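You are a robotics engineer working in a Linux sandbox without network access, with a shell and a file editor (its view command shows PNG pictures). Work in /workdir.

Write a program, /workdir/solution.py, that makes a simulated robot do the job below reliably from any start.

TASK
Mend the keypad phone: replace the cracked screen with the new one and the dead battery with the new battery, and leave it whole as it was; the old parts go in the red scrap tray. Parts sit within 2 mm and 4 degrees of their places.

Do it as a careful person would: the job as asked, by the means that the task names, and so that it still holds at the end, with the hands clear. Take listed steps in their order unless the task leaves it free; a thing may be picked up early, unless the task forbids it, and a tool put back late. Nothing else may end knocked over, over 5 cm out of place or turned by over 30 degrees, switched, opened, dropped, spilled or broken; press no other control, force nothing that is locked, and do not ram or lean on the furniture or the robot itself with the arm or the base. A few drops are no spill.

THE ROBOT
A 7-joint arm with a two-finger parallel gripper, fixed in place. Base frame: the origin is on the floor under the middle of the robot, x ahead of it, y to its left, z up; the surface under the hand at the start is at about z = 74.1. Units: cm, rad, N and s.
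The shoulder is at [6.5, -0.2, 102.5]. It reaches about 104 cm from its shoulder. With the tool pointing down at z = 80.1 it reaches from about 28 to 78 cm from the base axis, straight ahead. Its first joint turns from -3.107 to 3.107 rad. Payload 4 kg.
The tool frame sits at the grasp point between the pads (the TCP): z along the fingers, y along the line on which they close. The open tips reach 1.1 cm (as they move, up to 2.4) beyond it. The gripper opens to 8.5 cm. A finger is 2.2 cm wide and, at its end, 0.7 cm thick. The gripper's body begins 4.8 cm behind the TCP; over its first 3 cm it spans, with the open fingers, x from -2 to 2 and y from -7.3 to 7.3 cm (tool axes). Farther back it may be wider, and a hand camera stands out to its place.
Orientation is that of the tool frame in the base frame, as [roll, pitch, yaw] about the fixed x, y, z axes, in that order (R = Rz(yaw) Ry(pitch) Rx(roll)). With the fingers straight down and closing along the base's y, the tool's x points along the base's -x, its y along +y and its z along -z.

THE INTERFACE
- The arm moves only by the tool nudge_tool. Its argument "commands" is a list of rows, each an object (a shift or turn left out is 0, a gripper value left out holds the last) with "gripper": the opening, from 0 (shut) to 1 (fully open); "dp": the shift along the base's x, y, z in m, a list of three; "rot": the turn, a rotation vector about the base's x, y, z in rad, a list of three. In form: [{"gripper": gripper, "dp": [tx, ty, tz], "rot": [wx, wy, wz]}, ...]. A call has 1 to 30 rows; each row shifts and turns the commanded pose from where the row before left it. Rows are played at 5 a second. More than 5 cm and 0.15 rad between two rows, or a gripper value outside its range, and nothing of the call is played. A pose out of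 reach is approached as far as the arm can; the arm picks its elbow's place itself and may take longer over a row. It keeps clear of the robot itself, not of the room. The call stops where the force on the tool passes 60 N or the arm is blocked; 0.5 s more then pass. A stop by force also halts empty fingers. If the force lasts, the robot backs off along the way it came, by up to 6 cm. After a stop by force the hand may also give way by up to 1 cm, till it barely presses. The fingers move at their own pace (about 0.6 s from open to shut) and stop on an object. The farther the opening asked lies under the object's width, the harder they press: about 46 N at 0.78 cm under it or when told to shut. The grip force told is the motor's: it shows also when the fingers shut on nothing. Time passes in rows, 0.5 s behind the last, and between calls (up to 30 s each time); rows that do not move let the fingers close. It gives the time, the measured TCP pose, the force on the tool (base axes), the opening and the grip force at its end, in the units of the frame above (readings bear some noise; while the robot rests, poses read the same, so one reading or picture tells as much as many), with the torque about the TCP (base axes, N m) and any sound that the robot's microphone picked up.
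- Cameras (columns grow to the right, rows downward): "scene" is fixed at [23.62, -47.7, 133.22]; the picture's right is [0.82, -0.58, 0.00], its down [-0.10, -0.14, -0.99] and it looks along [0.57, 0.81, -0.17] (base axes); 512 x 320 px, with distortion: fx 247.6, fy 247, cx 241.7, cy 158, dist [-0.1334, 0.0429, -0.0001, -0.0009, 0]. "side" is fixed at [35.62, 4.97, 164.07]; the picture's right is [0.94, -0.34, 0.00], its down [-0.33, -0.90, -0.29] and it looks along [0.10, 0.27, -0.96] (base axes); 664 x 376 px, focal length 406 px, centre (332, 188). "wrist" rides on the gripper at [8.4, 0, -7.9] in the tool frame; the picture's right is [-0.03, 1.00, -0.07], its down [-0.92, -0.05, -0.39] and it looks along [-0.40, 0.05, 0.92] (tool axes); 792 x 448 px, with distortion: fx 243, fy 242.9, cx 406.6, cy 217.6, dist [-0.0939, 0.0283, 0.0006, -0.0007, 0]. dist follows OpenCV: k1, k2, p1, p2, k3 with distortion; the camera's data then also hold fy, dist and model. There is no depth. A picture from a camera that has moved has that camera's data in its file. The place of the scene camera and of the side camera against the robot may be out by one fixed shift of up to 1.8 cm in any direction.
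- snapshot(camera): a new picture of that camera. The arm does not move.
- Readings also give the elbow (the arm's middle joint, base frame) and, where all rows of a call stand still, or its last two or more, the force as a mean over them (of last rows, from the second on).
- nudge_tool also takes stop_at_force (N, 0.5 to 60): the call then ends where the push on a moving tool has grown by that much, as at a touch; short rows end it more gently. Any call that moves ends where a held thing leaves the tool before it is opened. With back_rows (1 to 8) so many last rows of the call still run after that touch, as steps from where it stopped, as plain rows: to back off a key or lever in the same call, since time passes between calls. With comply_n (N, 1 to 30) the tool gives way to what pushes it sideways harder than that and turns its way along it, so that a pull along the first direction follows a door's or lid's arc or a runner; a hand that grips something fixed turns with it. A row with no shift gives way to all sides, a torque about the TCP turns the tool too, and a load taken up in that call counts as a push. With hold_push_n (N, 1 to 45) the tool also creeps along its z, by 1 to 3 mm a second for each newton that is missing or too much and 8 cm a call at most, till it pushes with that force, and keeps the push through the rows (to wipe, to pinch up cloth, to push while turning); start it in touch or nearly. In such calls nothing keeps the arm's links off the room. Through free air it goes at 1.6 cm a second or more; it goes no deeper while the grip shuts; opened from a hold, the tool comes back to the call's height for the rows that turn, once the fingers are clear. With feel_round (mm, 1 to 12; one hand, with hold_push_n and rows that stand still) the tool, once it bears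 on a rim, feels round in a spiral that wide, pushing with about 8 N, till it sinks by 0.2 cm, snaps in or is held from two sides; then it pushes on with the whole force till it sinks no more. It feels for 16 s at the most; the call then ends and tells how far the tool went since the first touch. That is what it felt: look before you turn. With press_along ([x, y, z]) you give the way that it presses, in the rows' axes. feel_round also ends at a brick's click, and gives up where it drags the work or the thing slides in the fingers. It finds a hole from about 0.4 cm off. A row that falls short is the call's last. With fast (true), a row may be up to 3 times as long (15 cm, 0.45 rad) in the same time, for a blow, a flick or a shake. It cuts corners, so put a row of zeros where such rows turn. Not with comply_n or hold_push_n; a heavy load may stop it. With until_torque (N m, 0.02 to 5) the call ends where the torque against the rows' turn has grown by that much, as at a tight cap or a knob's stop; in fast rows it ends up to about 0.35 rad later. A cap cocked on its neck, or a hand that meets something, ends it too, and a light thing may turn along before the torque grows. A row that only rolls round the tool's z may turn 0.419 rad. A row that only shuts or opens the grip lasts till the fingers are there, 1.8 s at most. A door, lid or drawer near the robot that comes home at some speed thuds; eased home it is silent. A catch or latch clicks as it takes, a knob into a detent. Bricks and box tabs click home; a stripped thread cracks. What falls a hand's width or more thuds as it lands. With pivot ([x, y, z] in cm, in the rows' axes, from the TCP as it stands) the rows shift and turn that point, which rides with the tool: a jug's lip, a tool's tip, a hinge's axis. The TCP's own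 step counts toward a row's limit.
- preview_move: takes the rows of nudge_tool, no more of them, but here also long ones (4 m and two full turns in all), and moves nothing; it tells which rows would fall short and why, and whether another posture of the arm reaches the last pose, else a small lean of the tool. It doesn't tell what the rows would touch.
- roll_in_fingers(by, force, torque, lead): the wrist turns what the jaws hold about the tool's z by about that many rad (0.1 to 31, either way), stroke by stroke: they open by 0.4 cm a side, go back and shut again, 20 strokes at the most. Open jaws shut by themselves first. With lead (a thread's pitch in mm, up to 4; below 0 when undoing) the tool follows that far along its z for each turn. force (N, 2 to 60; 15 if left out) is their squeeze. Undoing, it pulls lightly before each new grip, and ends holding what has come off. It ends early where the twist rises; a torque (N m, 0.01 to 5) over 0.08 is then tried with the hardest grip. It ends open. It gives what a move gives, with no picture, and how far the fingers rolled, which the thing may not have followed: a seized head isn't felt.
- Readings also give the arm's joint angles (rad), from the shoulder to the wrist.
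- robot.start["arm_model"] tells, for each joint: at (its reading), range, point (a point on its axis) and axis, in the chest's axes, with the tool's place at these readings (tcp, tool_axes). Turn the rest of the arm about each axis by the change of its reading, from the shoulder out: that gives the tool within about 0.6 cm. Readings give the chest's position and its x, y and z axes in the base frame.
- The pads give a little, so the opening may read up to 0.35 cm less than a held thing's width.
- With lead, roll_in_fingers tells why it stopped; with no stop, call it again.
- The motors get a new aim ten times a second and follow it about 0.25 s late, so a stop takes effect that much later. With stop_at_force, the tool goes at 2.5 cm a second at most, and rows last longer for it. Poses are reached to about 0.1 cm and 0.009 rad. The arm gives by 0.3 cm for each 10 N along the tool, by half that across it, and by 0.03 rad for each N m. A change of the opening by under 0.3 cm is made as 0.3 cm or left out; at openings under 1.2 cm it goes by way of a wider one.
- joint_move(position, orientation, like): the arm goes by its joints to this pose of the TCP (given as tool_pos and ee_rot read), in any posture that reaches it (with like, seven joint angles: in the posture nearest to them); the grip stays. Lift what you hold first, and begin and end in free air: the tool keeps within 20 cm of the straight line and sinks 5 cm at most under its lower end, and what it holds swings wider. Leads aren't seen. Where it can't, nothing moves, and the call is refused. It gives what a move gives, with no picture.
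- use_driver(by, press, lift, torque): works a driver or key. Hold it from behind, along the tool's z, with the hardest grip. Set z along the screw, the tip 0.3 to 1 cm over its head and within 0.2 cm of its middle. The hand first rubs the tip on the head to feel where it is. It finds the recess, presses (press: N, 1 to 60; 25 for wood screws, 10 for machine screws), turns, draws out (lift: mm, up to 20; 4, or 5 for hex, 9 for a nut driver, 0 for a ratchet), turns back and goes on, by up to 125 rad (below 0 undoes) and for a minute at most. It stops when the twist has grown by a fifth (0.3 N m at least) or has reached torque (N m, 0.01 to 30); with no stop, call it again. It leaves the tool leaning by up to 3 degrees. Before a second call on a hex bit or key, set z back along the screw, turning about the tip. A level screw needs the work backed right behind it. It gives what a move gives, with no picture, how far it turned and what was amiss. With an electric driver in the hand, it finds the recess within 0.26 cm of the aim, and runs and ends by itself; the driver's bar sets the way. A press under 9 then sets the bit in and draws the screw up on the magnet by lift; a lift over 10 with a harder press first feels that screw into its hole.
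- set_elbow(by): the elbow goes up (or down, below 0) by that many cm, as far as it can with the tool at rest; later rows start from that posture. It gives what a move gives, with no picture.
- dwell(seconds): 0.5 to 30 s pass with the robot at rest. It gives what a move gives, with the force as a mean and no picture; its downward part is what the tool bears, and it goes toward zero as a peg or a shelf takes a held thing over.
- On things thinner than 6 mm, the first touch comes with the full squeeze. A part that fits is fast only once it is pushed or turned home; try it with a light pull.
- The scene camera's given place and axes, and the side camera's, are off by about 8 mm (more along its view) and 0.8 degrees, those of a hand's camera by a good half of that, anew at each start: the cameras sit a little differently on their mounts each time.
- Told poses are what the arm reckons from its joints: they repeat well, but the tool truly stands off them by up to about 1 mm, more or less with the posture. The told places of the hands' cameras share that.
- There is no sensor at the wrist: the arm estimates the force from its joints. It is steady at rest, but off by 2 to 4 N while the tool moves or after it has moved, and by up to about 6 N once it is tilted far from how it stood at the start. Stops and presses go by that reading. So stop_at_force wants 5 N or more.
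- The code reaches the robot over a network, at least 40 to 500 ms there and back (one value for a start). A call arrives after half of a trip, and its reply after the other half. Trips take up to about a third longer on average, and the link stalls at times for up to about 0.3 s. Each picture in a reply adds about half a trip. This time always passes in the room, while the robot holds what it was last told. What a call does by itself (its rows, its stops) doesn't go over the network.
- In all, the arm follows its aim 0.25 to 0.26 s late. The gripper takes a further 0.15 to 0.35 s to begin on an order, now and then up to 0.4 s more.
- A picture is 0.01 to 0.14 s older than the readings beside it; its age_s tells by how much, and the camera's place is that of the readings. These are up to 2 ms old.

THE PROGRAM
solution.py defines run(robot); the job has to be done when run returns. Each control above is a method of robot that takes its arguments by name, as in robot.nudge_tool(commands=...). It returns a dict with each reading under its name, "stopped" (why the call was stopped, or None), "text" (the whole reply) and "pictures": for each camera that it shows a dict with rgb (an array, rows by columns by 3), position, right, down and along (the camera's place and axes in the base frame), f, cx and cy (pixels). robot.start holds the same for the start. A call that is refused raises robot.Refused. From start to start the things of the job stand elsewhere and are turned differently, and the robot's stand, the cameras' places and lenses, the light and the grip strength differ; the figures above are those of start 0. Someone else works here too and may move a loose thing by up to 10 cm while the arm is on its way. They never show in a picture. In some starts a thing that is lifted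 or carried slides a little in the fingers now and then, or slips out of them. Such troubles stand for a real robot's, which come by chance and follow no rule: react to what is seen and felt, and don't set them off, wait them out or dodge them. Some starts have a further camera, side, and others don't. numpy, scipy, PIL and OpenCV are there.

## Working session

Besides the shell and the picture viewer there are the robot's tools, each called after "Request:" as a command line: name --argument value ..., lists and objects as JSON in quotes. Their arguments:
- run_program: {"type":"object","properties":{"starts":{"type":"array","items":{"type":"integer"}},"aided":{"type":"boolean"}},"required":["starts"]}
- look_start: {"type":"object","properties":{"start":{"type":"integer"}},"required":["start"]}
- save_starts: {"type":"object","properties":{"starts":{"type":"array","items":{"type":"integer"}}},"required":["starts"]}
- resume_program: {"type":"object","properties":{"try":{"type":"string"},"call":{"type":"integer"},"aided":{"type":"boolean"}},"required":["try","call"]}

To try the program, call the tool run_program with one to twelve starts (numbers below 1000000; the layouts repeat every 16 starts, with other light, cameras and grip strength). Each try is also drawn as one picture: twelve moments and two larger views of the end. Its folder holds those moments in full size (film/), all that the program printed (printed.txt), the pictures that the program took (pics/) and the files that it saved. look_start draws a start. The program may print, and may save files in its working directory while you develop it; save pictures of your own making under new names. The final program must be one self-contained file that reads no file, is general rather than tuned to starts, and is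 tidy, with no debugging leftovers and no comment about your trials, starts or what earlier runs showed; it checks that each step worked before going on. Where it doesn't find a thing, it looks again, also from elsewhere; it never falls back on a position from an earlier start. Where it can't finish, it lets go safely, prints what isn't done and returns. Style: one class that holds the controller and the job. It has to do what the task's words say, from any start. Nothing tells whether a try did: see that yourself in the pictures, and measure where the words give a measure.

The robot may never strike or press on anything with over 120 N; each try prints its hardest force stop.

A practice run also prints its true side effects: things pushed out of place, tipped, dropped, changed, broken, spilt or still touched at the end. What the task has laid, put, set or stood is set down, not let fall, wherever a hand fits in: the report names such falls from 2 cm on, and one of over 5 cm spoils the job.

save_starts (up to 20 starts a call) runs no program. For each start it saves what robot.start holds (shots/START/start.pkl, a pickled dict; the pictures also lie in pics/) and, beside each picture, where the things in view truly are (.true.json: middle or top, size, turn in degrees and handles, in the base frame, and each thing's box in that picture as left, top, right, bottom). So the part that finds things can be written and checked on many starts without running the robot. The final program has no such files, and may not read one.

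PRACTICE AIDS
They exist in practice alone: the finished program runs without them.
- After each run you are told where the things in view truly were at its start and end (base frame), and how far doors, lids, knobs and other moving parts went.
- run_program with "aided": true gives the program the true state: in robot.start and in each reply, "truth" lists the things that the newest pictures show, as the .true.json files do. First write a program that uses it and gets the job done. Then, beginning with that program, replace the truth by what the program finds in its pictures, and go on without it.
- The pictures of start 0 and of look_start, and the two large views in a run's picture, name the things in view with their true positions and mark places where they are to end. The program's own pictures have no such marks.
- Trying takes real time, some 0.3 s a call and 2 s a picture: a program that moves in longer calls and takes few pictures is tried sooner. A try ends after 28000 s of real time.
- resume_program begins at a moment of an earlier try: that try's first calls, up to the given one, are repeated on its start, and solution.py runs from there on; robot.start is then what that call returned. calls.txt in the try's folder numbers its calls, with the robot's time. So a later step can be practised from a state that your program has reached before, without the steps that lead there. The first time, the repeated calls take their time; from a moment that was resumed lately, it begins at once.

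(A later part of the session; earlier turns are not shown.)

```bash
        self.map = SimpleNamespace(frame=frame, points=points, room=0.5 * ndimage.distance_transform_edt(bare),
                                   beyond=0.5 * ndimage.distance_transform_edt(~spanned))
        return views

    def mapped(self, layer, points):
        cells = np.round(2 * self.apply(inv(self.map.frame), points)[..., 1::-1] + (np.array(layer.shape) - 1) / 2)
        return layer[tuple(np.moveaxis(np.clip(cells, 0, np.array(layer.shape) - 1).astype(int), -1, 0))]

    def overhang(self, tool):
        """How far the wrist camera stands out over the open mat, where the leaflet may be."""
        camera = (tool @ self.mount)[:3, 3]
        return self.mapped(self.map.beyond, camera + 1.5 * self.phone[:3, 0])

    def free_spot(self, back, front, half_width):
        """A bare place on the mat near the phone, with that much room along and across it."""
        self.survey()
        outline = self.grid((front - back) / 2, half_width, 1.0).reshape(-1, 3) + ((front + back) / 2, 0, 0)
        places = self.map.points[::2, ::2][self.map.room[::2, ::2] > half_width]
        options = []
        for turn in np.linspace(-1.6, 1.6, 17):
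            yaw = self.heading(self.phone) + turn
            room = self.mapped(self.map.room, places[:, None] + self.apply(self.pose(turn=UP * yaw), outline)).min(1)
            costs = norm(places - self.phone[:3, 3], axis=1) + 6 * abs(turn) - 12 * np.minimum(room, 2.5)
            options += [(cost, yaw, place) for cost, place in zip(costs[room > 0], places[room > 0])]
        for _, yaw, place in sorted(options, key=lambda option: option[0]):
            spot = self.pose(place, UP * yaw)
            tools = [self.hand(self.apply(spot, (x, 0, 4)), yaw) for x in (0, max(0, front - 4))]
            if all(self.reachable(tool) and self.overhang(tool) < 1 for tool in tools):
                return spot
        raise RuntimeError("there is no free place on the mat")

    def find_tray(self):
        """Measures the scrap tray's rim from straight above it."""
        for _ in range(4):
            close = self.tray is not None
            views = [self.look(self.tray.pose[:3, 3] - 2 * self.phone[:3, 0], 22, 0.4)] if close else self.survey()
            points = self.raised(self.map.frame, 2.5)
            points = self.apply(points, self.grid(30, 50, 0.2))
            redness = np.max([-self.tint(self.colours(view, points))[..., 0] * self.visible(view, points)
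                              for view in views], axis=0)
            red = ndimage.binary_opening(redness > max(0.45, 0.68 * np.sort(redness, axis=None)[-800]))
            labels, count = ndimage.label(red)
            previous, self.tray = self.tray, None
            if count:
                rim = points[labels == 1 + np.bincount(labels.ravel())[1:].argmax()]
                middle, size, angle = cv2.minAreaRect(rim[:, :2].astype(np.float32))
                if min(size) > 5:
                    yaw = np.radians(angle + 90 * (size[1] > size[0]))
                    self.tray = SimpleNamespace(pose=self.pose((*middle, self.mat_z + 0.4), UP * yaw),
                                                size=np.sort(size)[::-1], red=rim)
                    if close and norm(previous.pose[:2, 3] - middle) < 2.5:
                        return
        raise RuntimeError("the scrap tray is not to be found")

    def tray_spot(self):
        """A place in the emptier half of the tray, square to its walls."""
        self.find_tray()
        tray = self.tray
        halves = [self.apply(tray.pose, (side * 0.2 * tray.size[0], 0, 0)) for side in (-1, 1)]
        place = max(halves, key=lambda half: (norm((tray.red - half)[:, :2], axis=1) < 2.5).sum())
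        turn = (self.heading(tray.pose) - self.azimuth(place) + np.pi / 4) % (np.pi / 2) - np.pi / 4
        return self.pose(place, UP * (self.azimuth(place) + turn))

    def in_tray(self, pose):
        if self.over_holder(pose[:3, 3]):
            return False
        self.find_tray()
        return (abs((inv(self.tray.pose) @ pose)[:3, 3]) < np.append(self.tray.size / 2 - 1.5, 1.6)).all()

    def bare_mat(self, views, points):
        """Which points on the table show the mat's colour in one of the views."""
        bare = np.zeros(points.shape[:-1], bool)
        along = self.mat_tint / norm(self.mat_tint)
        for view in views:
            tint = self.tint(self.colours(view, points))
            bare |= ((tint @ along > 0.65 * norm(self.mat_tint)) & (abs(tint @ (along[1], -along[0])) < 0.15)
                     & self.visible(view, points))
        return bare

    # ------------------------------------------------------------------ fitting a look to pictures

    def make_model(self, look):
        """A look's template, its colour samples and its edges with the colour step across each."""
        colours = np.array([patch[5] or MAT for patch in look] + [MAT], float)
        known = np.array([None not in patch for patch in look] + [False])
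        edges = []
        for (number, (x, y, length, width, z, _)), (nx, ny) in product(enumerate(look), ((1, 0), (-1, 0), (0, 1), (0, -1))):
            side = width if nx else length
            count = 0 if z is None else max(2, round(side / 0.35))
            for along in (np.arange(count) - (count - 1) / 2) * 0.88 * side / max(count, 1):
                edges.append((x + nx * length / 2 + ny * along, y + ny * width / 2 + nx * along, z, nx, ny, 0, number))
        points, normals, owner = np.split(np.array(edges), (3, 6), axis=1)
        deep, inside, outside = (self.paint(look, points + offset * normals) for offset in (-0.2, -0.02, 0.02))
        rim = ~(known[inside] & known[outside])
        keep = (inside == owner[:, 0]) & (outside < inside) & ~(rim & (deep != inside))
        steps = colours[outside] - colours[inside]
        size = np.array(look[0][2:5])
        canvas = self.grid(*((size[:2] * 3 + 3) // 1 / 6 + 0.01), 1 / 18)
        face = self.grid(*(size[:2] / 2 - 0.1), 0.15).reshape(-1, 3)
        face = face[known[self.paint(look, face)]]
        face[:, 2] = [look[number][4] for number in self.paint(look, face)]
        return SimpleNamespace(
            size=size, points=points[keep], normals=normals[keep], rim=rim[keep],
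            steps=(steps / (norm(steps, axis=1, keepdims=True) + 1e-9))[keep], wall=np.where(known[inside], 1, -1)[keep],
            template=cv2.GaussianBlur(self.tones(colours[self.paint(look, canvas)]), (0, 0), 2.5)[::3, ::3],
            face=face, face_tones=self.tones(colours[self.paint(look, face)]))

    @staticmethod
    def paint(look, points):
        """The number of the uppermost rectangle at each point, -1 beside them all."""
        numbers = np.full(points.shape[:-1], -1)
        for number, (x, y, length, width, _, _) in enumerate(look):
            numbers[(abs(points[..., 0] - x) < length / 2) & (abs(points[..., 1] - y) < width / 2)] = number
        return numbers

    def candidates(self, model, view, centre, radius, count, yaws=np.radians(np.arange(0, 360, 10))):
        """The best matches (likeness, pose) of the template in the level plane round the centre."""
        cell = self.scale / 6
        half = radius + norm(model.size) * self.scale / 2 + 1
        points = centre + self.grid(half, half, cell)
        seen = self.visible(view, points)
        if not seen.any():
            return []
        plan = self.tones(self.colours(view, points, 0.5 * cell * view.focal[0] / norm(view.pose[:3, 3] - centre)))
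        plan[~seen] = np.median(plan[seen], axis=0)
        # Grain keeps blank areas from matching.
        plan += np.random.default_rng(0).normal(0, 5, plan.shape)
        found = []
        for yaw in yaws:
            turn = cv2.getRotationMatrix2D((len(plan) // 2,) * 2, np.degrees(yaw), 1)
            turned = cv2.warpAffine(plan, turn, plan.shape[:2], flags=cv2.INTER_NEAREST)
            scores = cv2.matchTemplate(turned, model.template, cv2.TM_CCOEFF_NORMED)
            for row, column in np.argwhere((scores == cv2.dilate(scores, np.ones((13, 13)))) & (scores > 0.3)):
                shift = cell * np.array((column - scores.shape[1] // 2, row - scores.shape[0] // 2, 0))
                if norm(shift) < radius:
                    found.append((scores[row, column], yaw, shift))
        best = []
        for likeness, yaw, shift in sorted(found, key=lambda entry: -entry[0]):
            pose = self.pose(centre, UP * yaw) @ self.pose(shift - UP * model.size[2] * self.scale)
            if all(norm(pose[:3, 3] - other[:3, 3]) > 1.5 or pose[:3, 0] @ other[:3, 0] < 0.8 for _, other in best):
                best.append((likeness, pose))
            if len(best) == count:
                break
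        return best

    def judge(self, part, views, seed):
        """Fits the part from the seed; the score (0 to 1) counts both its edges and its colours."""
        score, pose = self.fit(part.model, views, seed, reaches=(0.5, 0.4, 0.3, 0.2, 0.12, 0.12))
        points, likeness = self.apply(pose, part.model.face * self.scale), 0
        for view in views:
            seen = self.visible(view, points)
            if seen.mean() > 0.6:
                shown, expected = self.tones(self.colours(view, points[None, seen]))[0], part.model.face_tones[seen]
                shown, expected = (tones - tones.mean(0) * (1, 0, 0) for tones in (shown, expected))
                likeness = max(likeness, (shown * expected).sum() / (norm(shown) * norm(expected) + 1e-9))
        return score * min(1, likeness / 0.7), pose

    def fit(self, model, views, pose, spread=(1, 1, 0.5, 0.15, 0.15, 0.3), reaches=(0.4, 0.3, 0.2, 0.12, 0.12)):
        """Moves the model until its edges lie on those in the views; gives their agreement and the pose."""
        for reach in reaches:
            matches = [match for match in (self.match(model, view, pose, reach) for view in views) if match]
            if not matches:
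                return 0.0, pose
            pose = self.solve(matches, pose, spread, 10 * reach)
        return np.concatenate([match.agreement for match in matches]).mean(), pose

    def match(self, model, view, pose, reach):
        """Finds, for each edge point in sight, the picture's edge within reach across it."""
        points, normals = self.apply(pose, model.points * self.scale), model.normals @ pose[:3, :3].T
        rays = view.pose[:3, 3] - points
        wall_in_sight = (rays * normals).sum(1) / norm(rays, axis=1) * model.wall * model.size[2] > 0.04
        use = np.flatnonzero(self.visible(view, points) & ~(model.rim & wall_in_sight))
        if len(use) < 0.2 * len(points):
            return None
        points, normals = points[use], normals[use]
        pixels = self.project(view, points)
        along = self.project(view, points + 0.1 * np.cross(pose[:3, 2], normals)) - pixels
        outward = self.project(view, points + 0.1 * normals) - pixels
        across = along[:, ::-1] * (1, -1) / norm(along, axis=1, keepdims=True)
        across *= np.sign((across * outward).sum(1, keepdims=True))
        pixels_per_cm = 10 * np.median(norm(outward, axis=1))
        span = np.clip(reach * pixels_per_cm, 2, 40)
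        offsets = 0.5 * np.arange(-int(2 * span) - 2, int(2 * span) + 3)
        lines = pixels[:, None] + offsets[:, None] * across[:, None]
        profiles = np.mean([self.sample(view.rgb, lines + k * along[:, None]) for k in (-1, -0.5, 0, 0.5, 1)], axis=0)
        slopes = cv2.GaussianBlur(np.gradient(profiles, 0.5, axis=1), (7, 1), 1.2)
        response = np.where(model.rim[use, None], norm(slopes, axis=2), (slopes * model.steps[use, None]).sum(2))
        left, middle, right = response[:, :-2], response[:, 1:-1], response[:, 2:]
        peaks = np.where((middle > left) & (middle >= right) & (middle > 0), middle, 0)
        best = np.arange(len(use)), (peaks * np.exp(-(offsets[1:-1] / span) ** 2)).argmax(1)
        fraction = (right - left)[best] / np.maximum((2 * middle - left - right)[best], 1e-6)
        found = offsets[1:-1][best[1]] + 0.25 * np.clip(fraction, -1, 1)
        weight = peaks[best] ** 2 / (peaks[best] ** 2 + 9)
        return SimpleNamespace(view=view, use=use, points=model.points[use], across=across, weight=weight,
                               pixels=pixels + found[:, None] * across,
                               agreement=weight * np.exp(-0.5 * found ** 2 / (1 + (0.04 * pixels_per_cm) ** 2)))

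    def solve(self, matches, pose, spread, outlier_pixels):
        """Robust least squares on matched edges.

        The spread tells how far each unknown may go: the part's shift and turn, and after those
        the camera's shift and turn and the scale. What has no spread stays as it is.
        """
        spread = np.pad(np.array(spread, float), (0, 13 - len(spread)))
        free = np.flatnonzero(spread)
        weight = np.concatenate([match.weight for match in matches])

        def changed(x):
            return pose @ self.pose(x[:3], x[3:6]), self.camera_fix @ self.pose(x[6:9], x[9:12]), self.scale * (1 + x[12])

        def errors(x):
            moved, fix, scale = changed(x)
            return np.concatenate([((self.project(match.view, self.apply(moved, match.points * scale), fix)
                                     - match.pixels) * match.across).sum(1) for match in matches])

        x = np.zeros(13)
        for _ in range(4):
            error = errors(x)
            slopes = np.stack([(errors(x + 1e-4 * np.eye(13)[k]) - error) / 1e-4 for k in free])
            weighted = slopes * weight / (1 + (error / outlier_pixels) ** 2)
            x[free] -= np.linalg.solve(weighted @ slopes.T + np.diag(spread[free] ** -2),
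                                       weighted @ error + x[free] / spread[free] ** 2)
        moved, self.camera_fix, self.scale = changed(x)
        return moved

    # ------------------------------------------------------------------ pictures

    def look(self, target, height, lean, yaw=None):
        self.travel(self.viewpoint(target, height, lean, yaw), OPEN)
        return self.snapshot()

    def viewpoint(self, target, height, lean=0.3, yaw=None):
        """A tool pose that aims the camera at the target, with the fingertips that high over the mat."""
        yaw = self.azimuth(target) if yaw is None else yaw
        for change in (0, 0.12, -0.12, 0.25, -0.25, 0.4, -0.4, 0):
            tool = self.hand((0, 0, self.mat_z + height + 1.3), yaw, lean + change)
            camera = tool @ self.mount
            aimed = camera[:3, 3] + camera[:3, 2] * (target[2] - camera[2, 3]) / camera[2, 2]
            tool[:2, 3] = (target - aimed)[:2]
            if self.reachable(tool):
                break
        return tool

    def snapshot(self):
        self.move(self.aim)
        return self.make_view(self.robot.snapshot(camera="wrist")["pictures"]["wrist"])

    def make_view(self, picture):
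        axes = Rotation.from_matrix(np.column_stack([picture["right"], picture["down"], picture["along"]]))
        return SimpleNamespace(
            rgb=picture["rgb"].astype(np.float32) * self.gains, pose=self.pose(picture["position"], axes.as_rotvec()),
            focal=np.array([picture["f"], picture.get("fy", picture["f"])]), centre=(picture["cx"], picture["cy"]),
            distortion=picture.get("dist", [0] * 5), tool=self.tool, gap=self.gap)

    def project(self, view, points, fix=None):
        local = self.apply(inv(view.pose @ (self.camera_fix if fix is None else fix)), points)
        x, y = np.moveaxis(local[..., :2] / np.maximum(local[..., 2:], 0.01), -1, 0)
        k1, k2, p1, p2, k3 = view.distortion
        r2 = np.minimum(x * x + y * y, 3.0)
        radial = 1 + r2 * (k1 + r2 * (k2 + r2 * k3))
        return np.stack([x * radial + 2 * p1 * x * y + p2 * (r2 + 2 * x * x),
                         y * radial + 2 * p2 * x * y + p1 * (r2 + 2 * y * y)], -1) * view.focal + view.centre

    def in_picture(self, view, points):
        rays, pixels = points - view.pose[:3, 3], self.project(view, points)
        inside = (pixels > 4) & (pixels < np.array(view.rgb.shape[1::-1]) - 5)
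        return inside.all(-1) & (rays @ view.pose[:3, 2] > 0.55 * norm(rays, axis=-1))

    def visible(self, view, points):
        """Which points are in the wrist camera's picture and not behind the gripper."""
        seen = self.in_picture(view, points)
        eye, local = (inv(view.tool) @ view.pose @ self.camera_fix)[:3, 3], self.apply(inv(view.tool), points)
        tip, half = self.tip_length(view.gap), view.gap / 2
        for x in (-1.2, -0.4, 0.4, 1.2):
            share = (eye[0] - x) / np.maximum(eye[0] - local[..., 0], 0.01)
            y, z = abs(eye[1] + share * (local[..., 1] - eye[1])), eye[2] + share * (local[..., 2] - eye[2])
            inner = np.interp(z, (-4.4, -4.2, tip - 3.4), (-1, half - 1.6, half - 0.1))
            outer = half + np.interp(z, (tip - 6, tip - 4, tip - 2.5, tip), (7, 3.4, 1.7, 1.0))
            seen &= ~((share < 1) & (z < tip + 0.2) & (y > inner) & (y < outer))
        return seen

    def colours(self, view, points, blur=0.8):
        return self.sample(cv2.GaussianBlur(view.rgb, (0, 0), blur), self.project(view, points))

    @staticmethod
    def sample(image, pixels):
        return cv2.remap(image, pixels.astype(np.float32), None, cv2.INTER_LINEAR, borderMode=cv2.BORDER_REPLICATE)

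    @staticmethod
    def tones(rgb):
        """Brightness, red against blue, and green against both."""
        return (rgb @ np.array([[0.33, 1.2, -0.8], [0.33, 0, 1.6], [0.33, -1.2, -0.8]])).astype(np.float32)

    @staticmethod
    def tint(rgb):
        """Green and blue against red; shade leaves it as it is."""
        return np.log((rgb[..., 1:] + 8) / (rgb[..., :1] + 8))

    # ------------------------------------------------------------------ the arm

    def read(self, reply):
        self.tool = self.pose(reply["tool_pos"], Rotation.from_euler("xyz", reply["ee_rot"]).as_rotvec())
        self.gap = reply["finger_gap"]
        self.sounds += str(reply.get("heard") or "")
        return reply

    def face(self, azimuth):
        """Brings the hand high over the mat's near edge, with its camera on the far side."""
        place = self.apply(self.pose(self.shoulder, UP * azimuth), (40, 0, 10))
        tool = self.pose(turn=UP * (azimuth - self.azimuth(self.tool[:3, 3]))) @ self.tool
        tool[:3, 3] = place
        self.move(tool, OPEN)
        self.aim = self.hand(place, azimuth, 0.4)
        self.read(self.robot.joint_move(position=place.tolist(), like=[float(-azimuth * -1), 0, 0, 1.7, 0, 1.0, 0],
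                                        orientation=Rotation.from_matrix(self.aim[:3, :3]).as_euler("xyz").tolist()))

    def move(self, goal, opening=None, step=4.0, **options):
        """Goes straight to the pose; tells whether the whole way was played."""
        shift, turn = self.difference(self.aim, goal)
        count = int(max(norm(shift) / step, norm(turn) / 0.13)) + 1
        rows = [{"dp": (shift / count / 100).tolist(), "rot": (turn / count).tolist()} for _ in range(count)]
        if opening is not None:
            rows[0]["gripper"] = float(np.clip(opening / OPEN, 0, 1))
        for first in range(0, count, 30):
            reply = self.read(self.robot.nudge_tool(commands=rows[first:first + 30], **options))
            if reply["stopped"] or "out of reach" in reply["text"]:
                self.aim = self.tool.copy()
                return False
        self.aim = goal.copy()
        return True

    def travel(self, goal, opening):
        """Takes the empty hand up, across over the phone's top, and down to the pose."""
        clear = self.mat_z + 7 + self.tip_length(min(opening, self.gap))
        if self.aim[2, 3] < clear - 0.3:
            self.move(self.raised(self.aim, clear - self.aim[2, 3]))
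        self.move(self.raised(goal, max(0, clear - goal[2, 3])), opening)
        if goal[2, 3] < clear:
            self.move(goal, step=1.5)

    def settle(self, goal):
        """Goes to the pose and corrects what the joints' friction leaves over."""
        for _ in range(6):
            self.move(goal, step=0.5)
            shift, turn = self.difference(goal, self.tool)
            if (norm(shift[:2]) < 0.025 and abs(shift[2]) < 0.05 and norm(turn) < 0.005) or norm(shift) > 0.4:
                return
            self.aim = self.pose(turn=0.5 * turn) @ goal
            self.aim[:3, 3] = goal[:3, 3] + 0.6 * shift

    def touch_down(self, depth):
        """Sinks in small steps until something bears the hand; tells whether it did."""
        for _ in range(int(depth / 0.15)):
            before = self.tool[2, 3]
            if not self.move(self.raised(self.aim, -0.15)) or (self.lag() > 0.18 and before - self.tool[2, 3] < 0.05):
                return True
        return False

    def set_opening(self, opening):
        self.read(self.robot.nudge_tool(commands=[{"gripper": float(np.clip(opening / OPEN, 0, 1))}, {}, {}]))

    def lag(self):
        """How far the tool is held up above its aim; it presses with about 30 N for each cm."""
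        return self.tool[2, 3] - self.aim[2, 3]

    def reachable(self, tool):
        """Whether the arm gets there and a little higher, without straightening elbow or wrist."""
        wrist = tool[:3, 3] - HAND * tool[:3, 2] - self.shoulder
        distance = norm(wrist)
        if distance < 28 or norm(wrist + 3 * UP) > 72.3:
            return False
        forearm = np.arcsin(wrist[2] / distance) - np.arccos(
            (distance ** 2 + FOREARM ** 2 - UPPER_ARM ** 2) / (2 * distance * FOREARM))
        return forearm - np.arctan2(tool[2, 2], tool[:2, 2] @ wrist[:2] / norm(wrist[:2])) > 0.3

    @staticmethod
    def tip_length(opening):
        """How far the fingertips reach beyond the grasp point at that opening."""
        return np.sqrt(5.71 ** 2 - (opening / 2 - 0.49) ** 2) - 3.22

    # ------------------------------------------------------------------ geometry

    def hand(self, place, yaw, lean=0.0):
        """The tool pointing down with its camera toward the yaw; a lean swings the fingers that way."""
        return self.pose(place, UP * yaw) @ self.pose(turn=(0, -lean, 0)) @ self.pose(turn=(np.pi, 0, 0))

    def seat(self, part):
        return self.phone @ self.pose(part.seat * self.scale)

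    def over_holder(self, points, margin=0.0):
        return (abs(self.apply(inv(self.phone), points)[..., :2]) < np.add((9.5, 4.7), margin)).all(-1)

    def misfit(self, part, pose, goal):
        """How far the part's corners lie from where they belong, along each of the goal's axes."""
        corners = np.array(list(product((-0.5, 0.5), (-0.5, 0.5), (0,)))) * part.model.size * self.scale
        return abs(self.apply(inv(goal) @ pose, corners) - corners).max(0)

    def azimuth(self, point):
        return np.arctan2(point[1] - self.shoulder[1], point[0] - self.shoulder[0])

    def raised(self, pose, height):
        return self.pose(UP * height) @ pose

    @staticmethod
    def heading(pose):
        return np.arctan2(pose[1, 0], pose[0, 0])

    @staticmethod
    def pose(place=(0, 0, 0), turn=(0, 0, 0)):
        matrix = np.eye(4)
        matrix[:3, :3] = cv2.Rodrigues(np.array(turn, float))[0]
        matrix[:3, 3] = place
        return matrix

    @staticmethod
    def apply(pose, points):
        return np.asarray(points) @ pose[:3, :3].T + pose[:3, 3]

    @staticmethod
    def difference(start, end):
        return end[:3, 3] - start[:3, 3], Rotation.from_matrix(end[:3, :3] @ start[:3, :3].T).as_rotvec()

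    @staticmethod
    def grid(half_x, half_y, cell):
        x, y = np.meshgrid(*(cell * np.arange(-int(half / cell), int(half / cell) + 1) for half in (half_x, half_y)))
        return np.stack([x, y, np.zeros_like(x)], -1)


def run(robot):
    PhoneMender(robot).mend()
EOF
sed -i 's/float(-azimuth \* -1)/float(azimuth)/' dev/main.py
cat > dev/wrap.py <<'EOF'

# ---------------------------------------------------------------- development wrapper
import pickle, time, traceback
np.set_printoptions(precision=3, suppress=True, linewidth=220)
def six(T): return np.r_[T[:3,3],Rotation.from_matrix(T[:3,:3]).as_rotvec()]
class Dev(PhoneMender):
    def __init__(s,robot):
        s.L=open('log.txt','w'); s.nv=0; s.truth={}; s.ev=[]; s.nc=-1; s.t=0
        super().__init__(robot)
    def log(s,*a): print('%4d %5.0f'%(s.nc,s.t),*a,file=s.L,flush=True)
    def event(s,t): s.ev.append(t); s.log('EVENT',t)
    def read(s,o):
        s.nc+=1; s.t=o['time_s']; s.o=o; r=super().read(o)
        if o.get('heard'): s.log('heard',o['heard'],o['force'])
        if o['stopped'] or 'out of reach' in o['text']: s.event('stop@%d %s'%(s.nc,str(o['stopped'] or 'reach')[:50])); s.log(o['force'],o['tool_pos'],o['joint angles'],o['finger_gap'])
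        return r
    def snapshot(s):
        s.move(s.aim); o=s.robot.snapshot(camera='wrist'); s.nc+=1
        for t in o.get('truth') or []: s.truth[t['name']]=t
        p=o['pictures']['wrist']; v=s.make_view(p); v.n=s.nv
        w=SimpleNamespace(**vars(v)); w.rgb=cv2.imencode('.png',p['rgb'])[1]; w.gains=s.gains; w.truth=o.get('truth'); w.held=s.held; w.call=s.nc
        pickle.dump(w,open('v%03d.pkl'%s.nv,'wb')); s.nv+=1
        return v
    def state(s): return {k:getattr(s,k) for k in 'camera_fix scale mat_z mat_tint phone gains mount shoulder tray map'.split()}|{'poses':{n:p.pose for n,p in s.parts.items()}}
    def calibrate(s,*a):
        r=super().calibrate(*a); s.log('calibrate',r,'scale %.3f'%s.scale,six(s.camera_fix),six(s.phone),'f',a[1].focal[0],s.truth.get('front cover'))
        if not r: s.event('calibration failed')
        return r
    def touch_cover(s):
        r=super().touch_cover(); s.log('touch_cover dz %.3f'%(r-1.73*s.scale-s.phone[2,3]),s.o['force']); return r
    def judge(s,part,views,seed):
        r=super().judge(part,views,seed); s.sc.append(r[0]); return r
    sc=[]
    def inspect(s,part,guess):
        s.sc=[]; r=super().inspect(part,guess)
        t=s.truth.get({'cover':'front cover','board':'main board'}.get(part.name,part.name))
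        s.log('inspect',part.name,r,'views',[v.n for v in s.close_views],'first %.2f best %.2f'%(s.sc[0],max(s.sc)),*(['seat' if s.over_holder(part.pose[:3,3]) else 'out',six(inv(s.seat(part))@part.pose),'h %.2f'%(part.pose[2,3]-s.mat_z),'moved',six(inv(guess)@part.pose)[:3]] if r else []),
              *(['true',s.apply(part.pose,UP*part.model.size[2]*s.scale/2)-t['centre']] if r and t else []))
        if not r: s.event('miss '+part.name)
        return r
    def plan_grasp(s,part,goal):
        g=super().plan_grasp(part,goal)
        s.log('grasp',part.name,None if g is None else six(g@s.pose(turn=(-np.pi,0,0))),'goal',six(inv(s.phone)@goal)); return g
    def pick(s,part,g):
        s.picks=getattr(s,'picks',0)+1
        r=super().pick(part,g); s.log('pick',part.name,r,'view',s.nv-1,'gap-w %.2f'%(s.gap-part.model.size[1]*s.scale),'ff',s.o['finger_force'],'lag %.2f'%s.lag(),s.o['force'],s.o['joint angles'])
        if not r: s.event('pick failed '+part.name)
        return r
    def carry(s,part,g):
        r=super().carry(part,g)
        if not r: s.event('carry failed '+part.name)
        return r
    def fit(s,*a,**k):
        r=super().fit(*a,**k); s.fits.append(r); return r
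    fits=[]
    def measure_held(s,part):
        s.fits=[]; h=s.held; r=super().measure_held(part); b=max(s.fits,key=lambda f:f[0]); f=s.fits[0]
        s.log('held',part.name,'view',s.nv-1,'first %.2f'%f[0],six(inv(s.tool@h)@f[1]),'best %.2f'%b[0],six(inv(s.tool@h)@b[1]),'gap-w %.2f'%(s.gap-part.model.size[1]*s.scale))
        if s.held is not h: s.event('slid %s %s'%(part.name,six(inv(h)@s.held)[[0,2,4]].round(2)))
        return r
    def move(s,goal,*a,**k):
        r=super().move(goal,*a,**k)
        if s.ins and k.get('step')==0.12: s.np+=1; s.log('  peck',six(inv(s.ins[0])@s.tool@s.held),s.o['force'])
        return r
    ins=None
    def insert(s,part,seat):
        s.ins=[seat]; s.np=0; r=super().insert(part,seat); s.ins=None; s.log('insert',part.name,s.o['joint angles'])
        if s.np>1: s.event('pecks %s %d'%(part.name,s.np))
        return r
    def set_down(s,part,spot):
        r=super().set_down(part,spot); s.log('set_down',part.name,six(inv(spot)@s.tool@s.held),s.o['force']); return r
    def press_cover(s):
        s.event('press_cover'); return super().press_cover()
def run(robot):
    d=Dev(robot); t=time.process_time()
    try: d.mend()
    except Exception: traceback.print_exc(file=d.L); print(traceback.format_exc()[-600:])
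    pickle.dump(d.state(),open('state.pkl','wb')); d.L.close()
    print('cpu %.0f'%(time.process_time()-t),'picks',getattr(d,'picks',0),'|'.join(d.ev)[:700])
EOF
cat dev/main.py dev/wrap.py > solution.py; python3 -c "import solution"; df -h . | tail -1; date
```

```text
/dev/vda        252G  2.2G   79G   3% /
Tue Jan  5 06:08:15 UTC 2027
```

Request:
run_program --starts '[32,35,37]' --aided true

```text
start 32: the program ran to its end; ended at 476 s after 444 calls; force stops 0; side effects: none; picture: runs/012_start32/film.png
truly, at the start (base frame, cm): new battery middle [53.8, 16.5, 75.3], turned -67.0 degrees; new screen middle [50.8, 23.7, 75.0], turned -68.0 degrees; keypad middle [41.6, 35.1, 78.9], turned -44.0 degrees; front cover middle [43.4, 37.0, 78.4], turned -44.0 degrees; cracked screen middle [44.9, 38.6, 78.7], turned -44.0 degrees; scrap tray top [26.5, 48.9, 74.5], turned 3.0 degrees; spares rest middle [54.9, 21.2, 74.6], turned -69.0 degrees
truly, at the end (base frame, cm): new battery middle [42.9, 36.5, 77.9], turned -44.0 degrees; new screen middle [50.8, 23.7, 75.0], turned -68.0 degrees; main board middle [43.4, 37.0, 78.5], turned -44.0 degrees; keypad middle [41.5, 35.1, 78.9], turned -44.0 degrees; earpiece middle [47.0, 40.7, 78.7], turned -44.0 degrees; microphone middle [39.5, 33.2, 78.7], turned -45.0 degrees; front cover middle [59.0, 33.0, 75.0], turned -135.0 degrees; cracked screen middle [23.8, 48.8, 74.7], turned 3.0 degrees; dead battery middle [29.5, 49.1, 74.9], turned 3.0 degrees; scrap tray top [26.5, 48.9, 74.5], turned 3.0 degrees; spares rest middle [54.9, 21.1, 74.6], turned -69.0 degrees; leaflet middle [66.0, 50.9, 87.7], turned -49.0 degrees
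Stopped: the fingers can't get at the microphone. Not done: check the microphone, check the earpiece, check the keypad, fit the new screen, close the cover.
cpu 44 picks 6 slid board [-0.04  0.19  0.08]|miss microphone|miss microphone|miss microphone|miss microphone|miss microphone|miss microphone

start 35: the program ran to its end; ended at 519 s after 486 calls; force stops 0; side effects: none; picture: runs/012_start35/film.png
truly, at the start (base frame, cm): new battery middle [74.6, 19.9, 74.5], turned -57.0 degrees; new screen middle [70.3, 26.6, 73.3], turned -58.0 degrees; keypad middle [50.2, 41.2, 77.9], turned -54.0 degrees; front cover middle [52.2, 42.8, 77.3], turned -54.0 degrees; cracked screen middle [53.9, 44.0, 77.7], turned -54.0 degrees; scrap tray top [27.9, 60.9, 73.5], turned -51.0 degrees; red scrap tray middle [27.9, 60.9, 74.4], turned -51.0 degrees
truly, at the end (base frame, cm): new battery middle [51.6, 42.3, 76.9], turned -54.0 degrees; new screen middle [54.0, 44.0, 77.7], turned -54.0 degrees; keypad middle [50.2, 41.3, 77.9], turned -53.0 degrees; front cover middle [52.2, 42.8, 77.3], turned -54.0 degrees; cracked screen middle [25.9, 63.3, 73.7], turned -52.0 degrees; dead battery middle [29.6, 58.5, 73.9], turned -51.0 degrees; scrap tray top [27.8, 60.9, 73.5], turned -51.0 degrees; parts rest middle [51.4, 61.9, 73.7], turned -62.0 degrees; leaflet middle [73.2, 56.8, 86.7], turned -56.0 degrees; spares rest middle [68.6, 18.9, 73.7], turned -12.0 degrees; red scrap tray middle [27.8, 60.9, 74.4], turned -51.0 degrees
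The phone is mended and the old parts are in the scrap tray.
cpu 37 picks 8 slid board [-0.15 -0.08 -0.  ]

start 37: the program ran to its end; ended at 624 s after 612 calls; force stops 0; side effects: none; picture: runs/012_start37/film.png
truly, at the start (base frame, cm): new battery middle [62.3, 20.6, 75.3], turned -35.0 degrees; new screen middle [55.8, 25.0, 74.3], turned -34.0 degrees; keypad middle [42.7, 39.7, 79.0], turned -45.0 degrees; front cover middle [44.8, 41.7, 78.4], turned -45.0 degrees; cracked screen middle [46.5, 43.4, 78.8], turned -45.0 degrees; scrap tray top [27.9, 54.6, 74.5], turned -61.0 degrees; spares rest middle [62.6, 25.0, 74.6], turned -60.0 degrees
truly, at the end (base frame, cm): new battery middle [44.2, 41.2, 77.9], turned -45.0 degrees; new screen middle [46.5, 43.5, 78.8], turned -45.0 degrees; keypad middle [42.7, 39.7, 79.0], turned -45.0 degrees; front cover middle [44.8, 41.7, 78.4], turned -45.0 degrees; cracked screen middle [29.3, 51.9, 74.7], turned -61.0 degrees; dead battery middle [26.4, 57.2, 74.9], turned -61.0 degrees; scrap tray top [27.8, 54.6, 74.5], turned -61.0 degrees; red scrap tray middle [27.8, 54.6, 75.4], turned -61.0 degrees; spares rest middle [62.6, 25.0, 74.6], turned -60.0 degrees; leaflet middle [59.0, 62.5, 86.9], turned -49.0 degrees; parts rest middle [36.5, 63.8, 74.6], turned -43.0 degrees
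The phone is mended and the old parts are in the scrap tray.
cpu 38 picks 12 slid board [-0.05 -0.18 -0.04]
```

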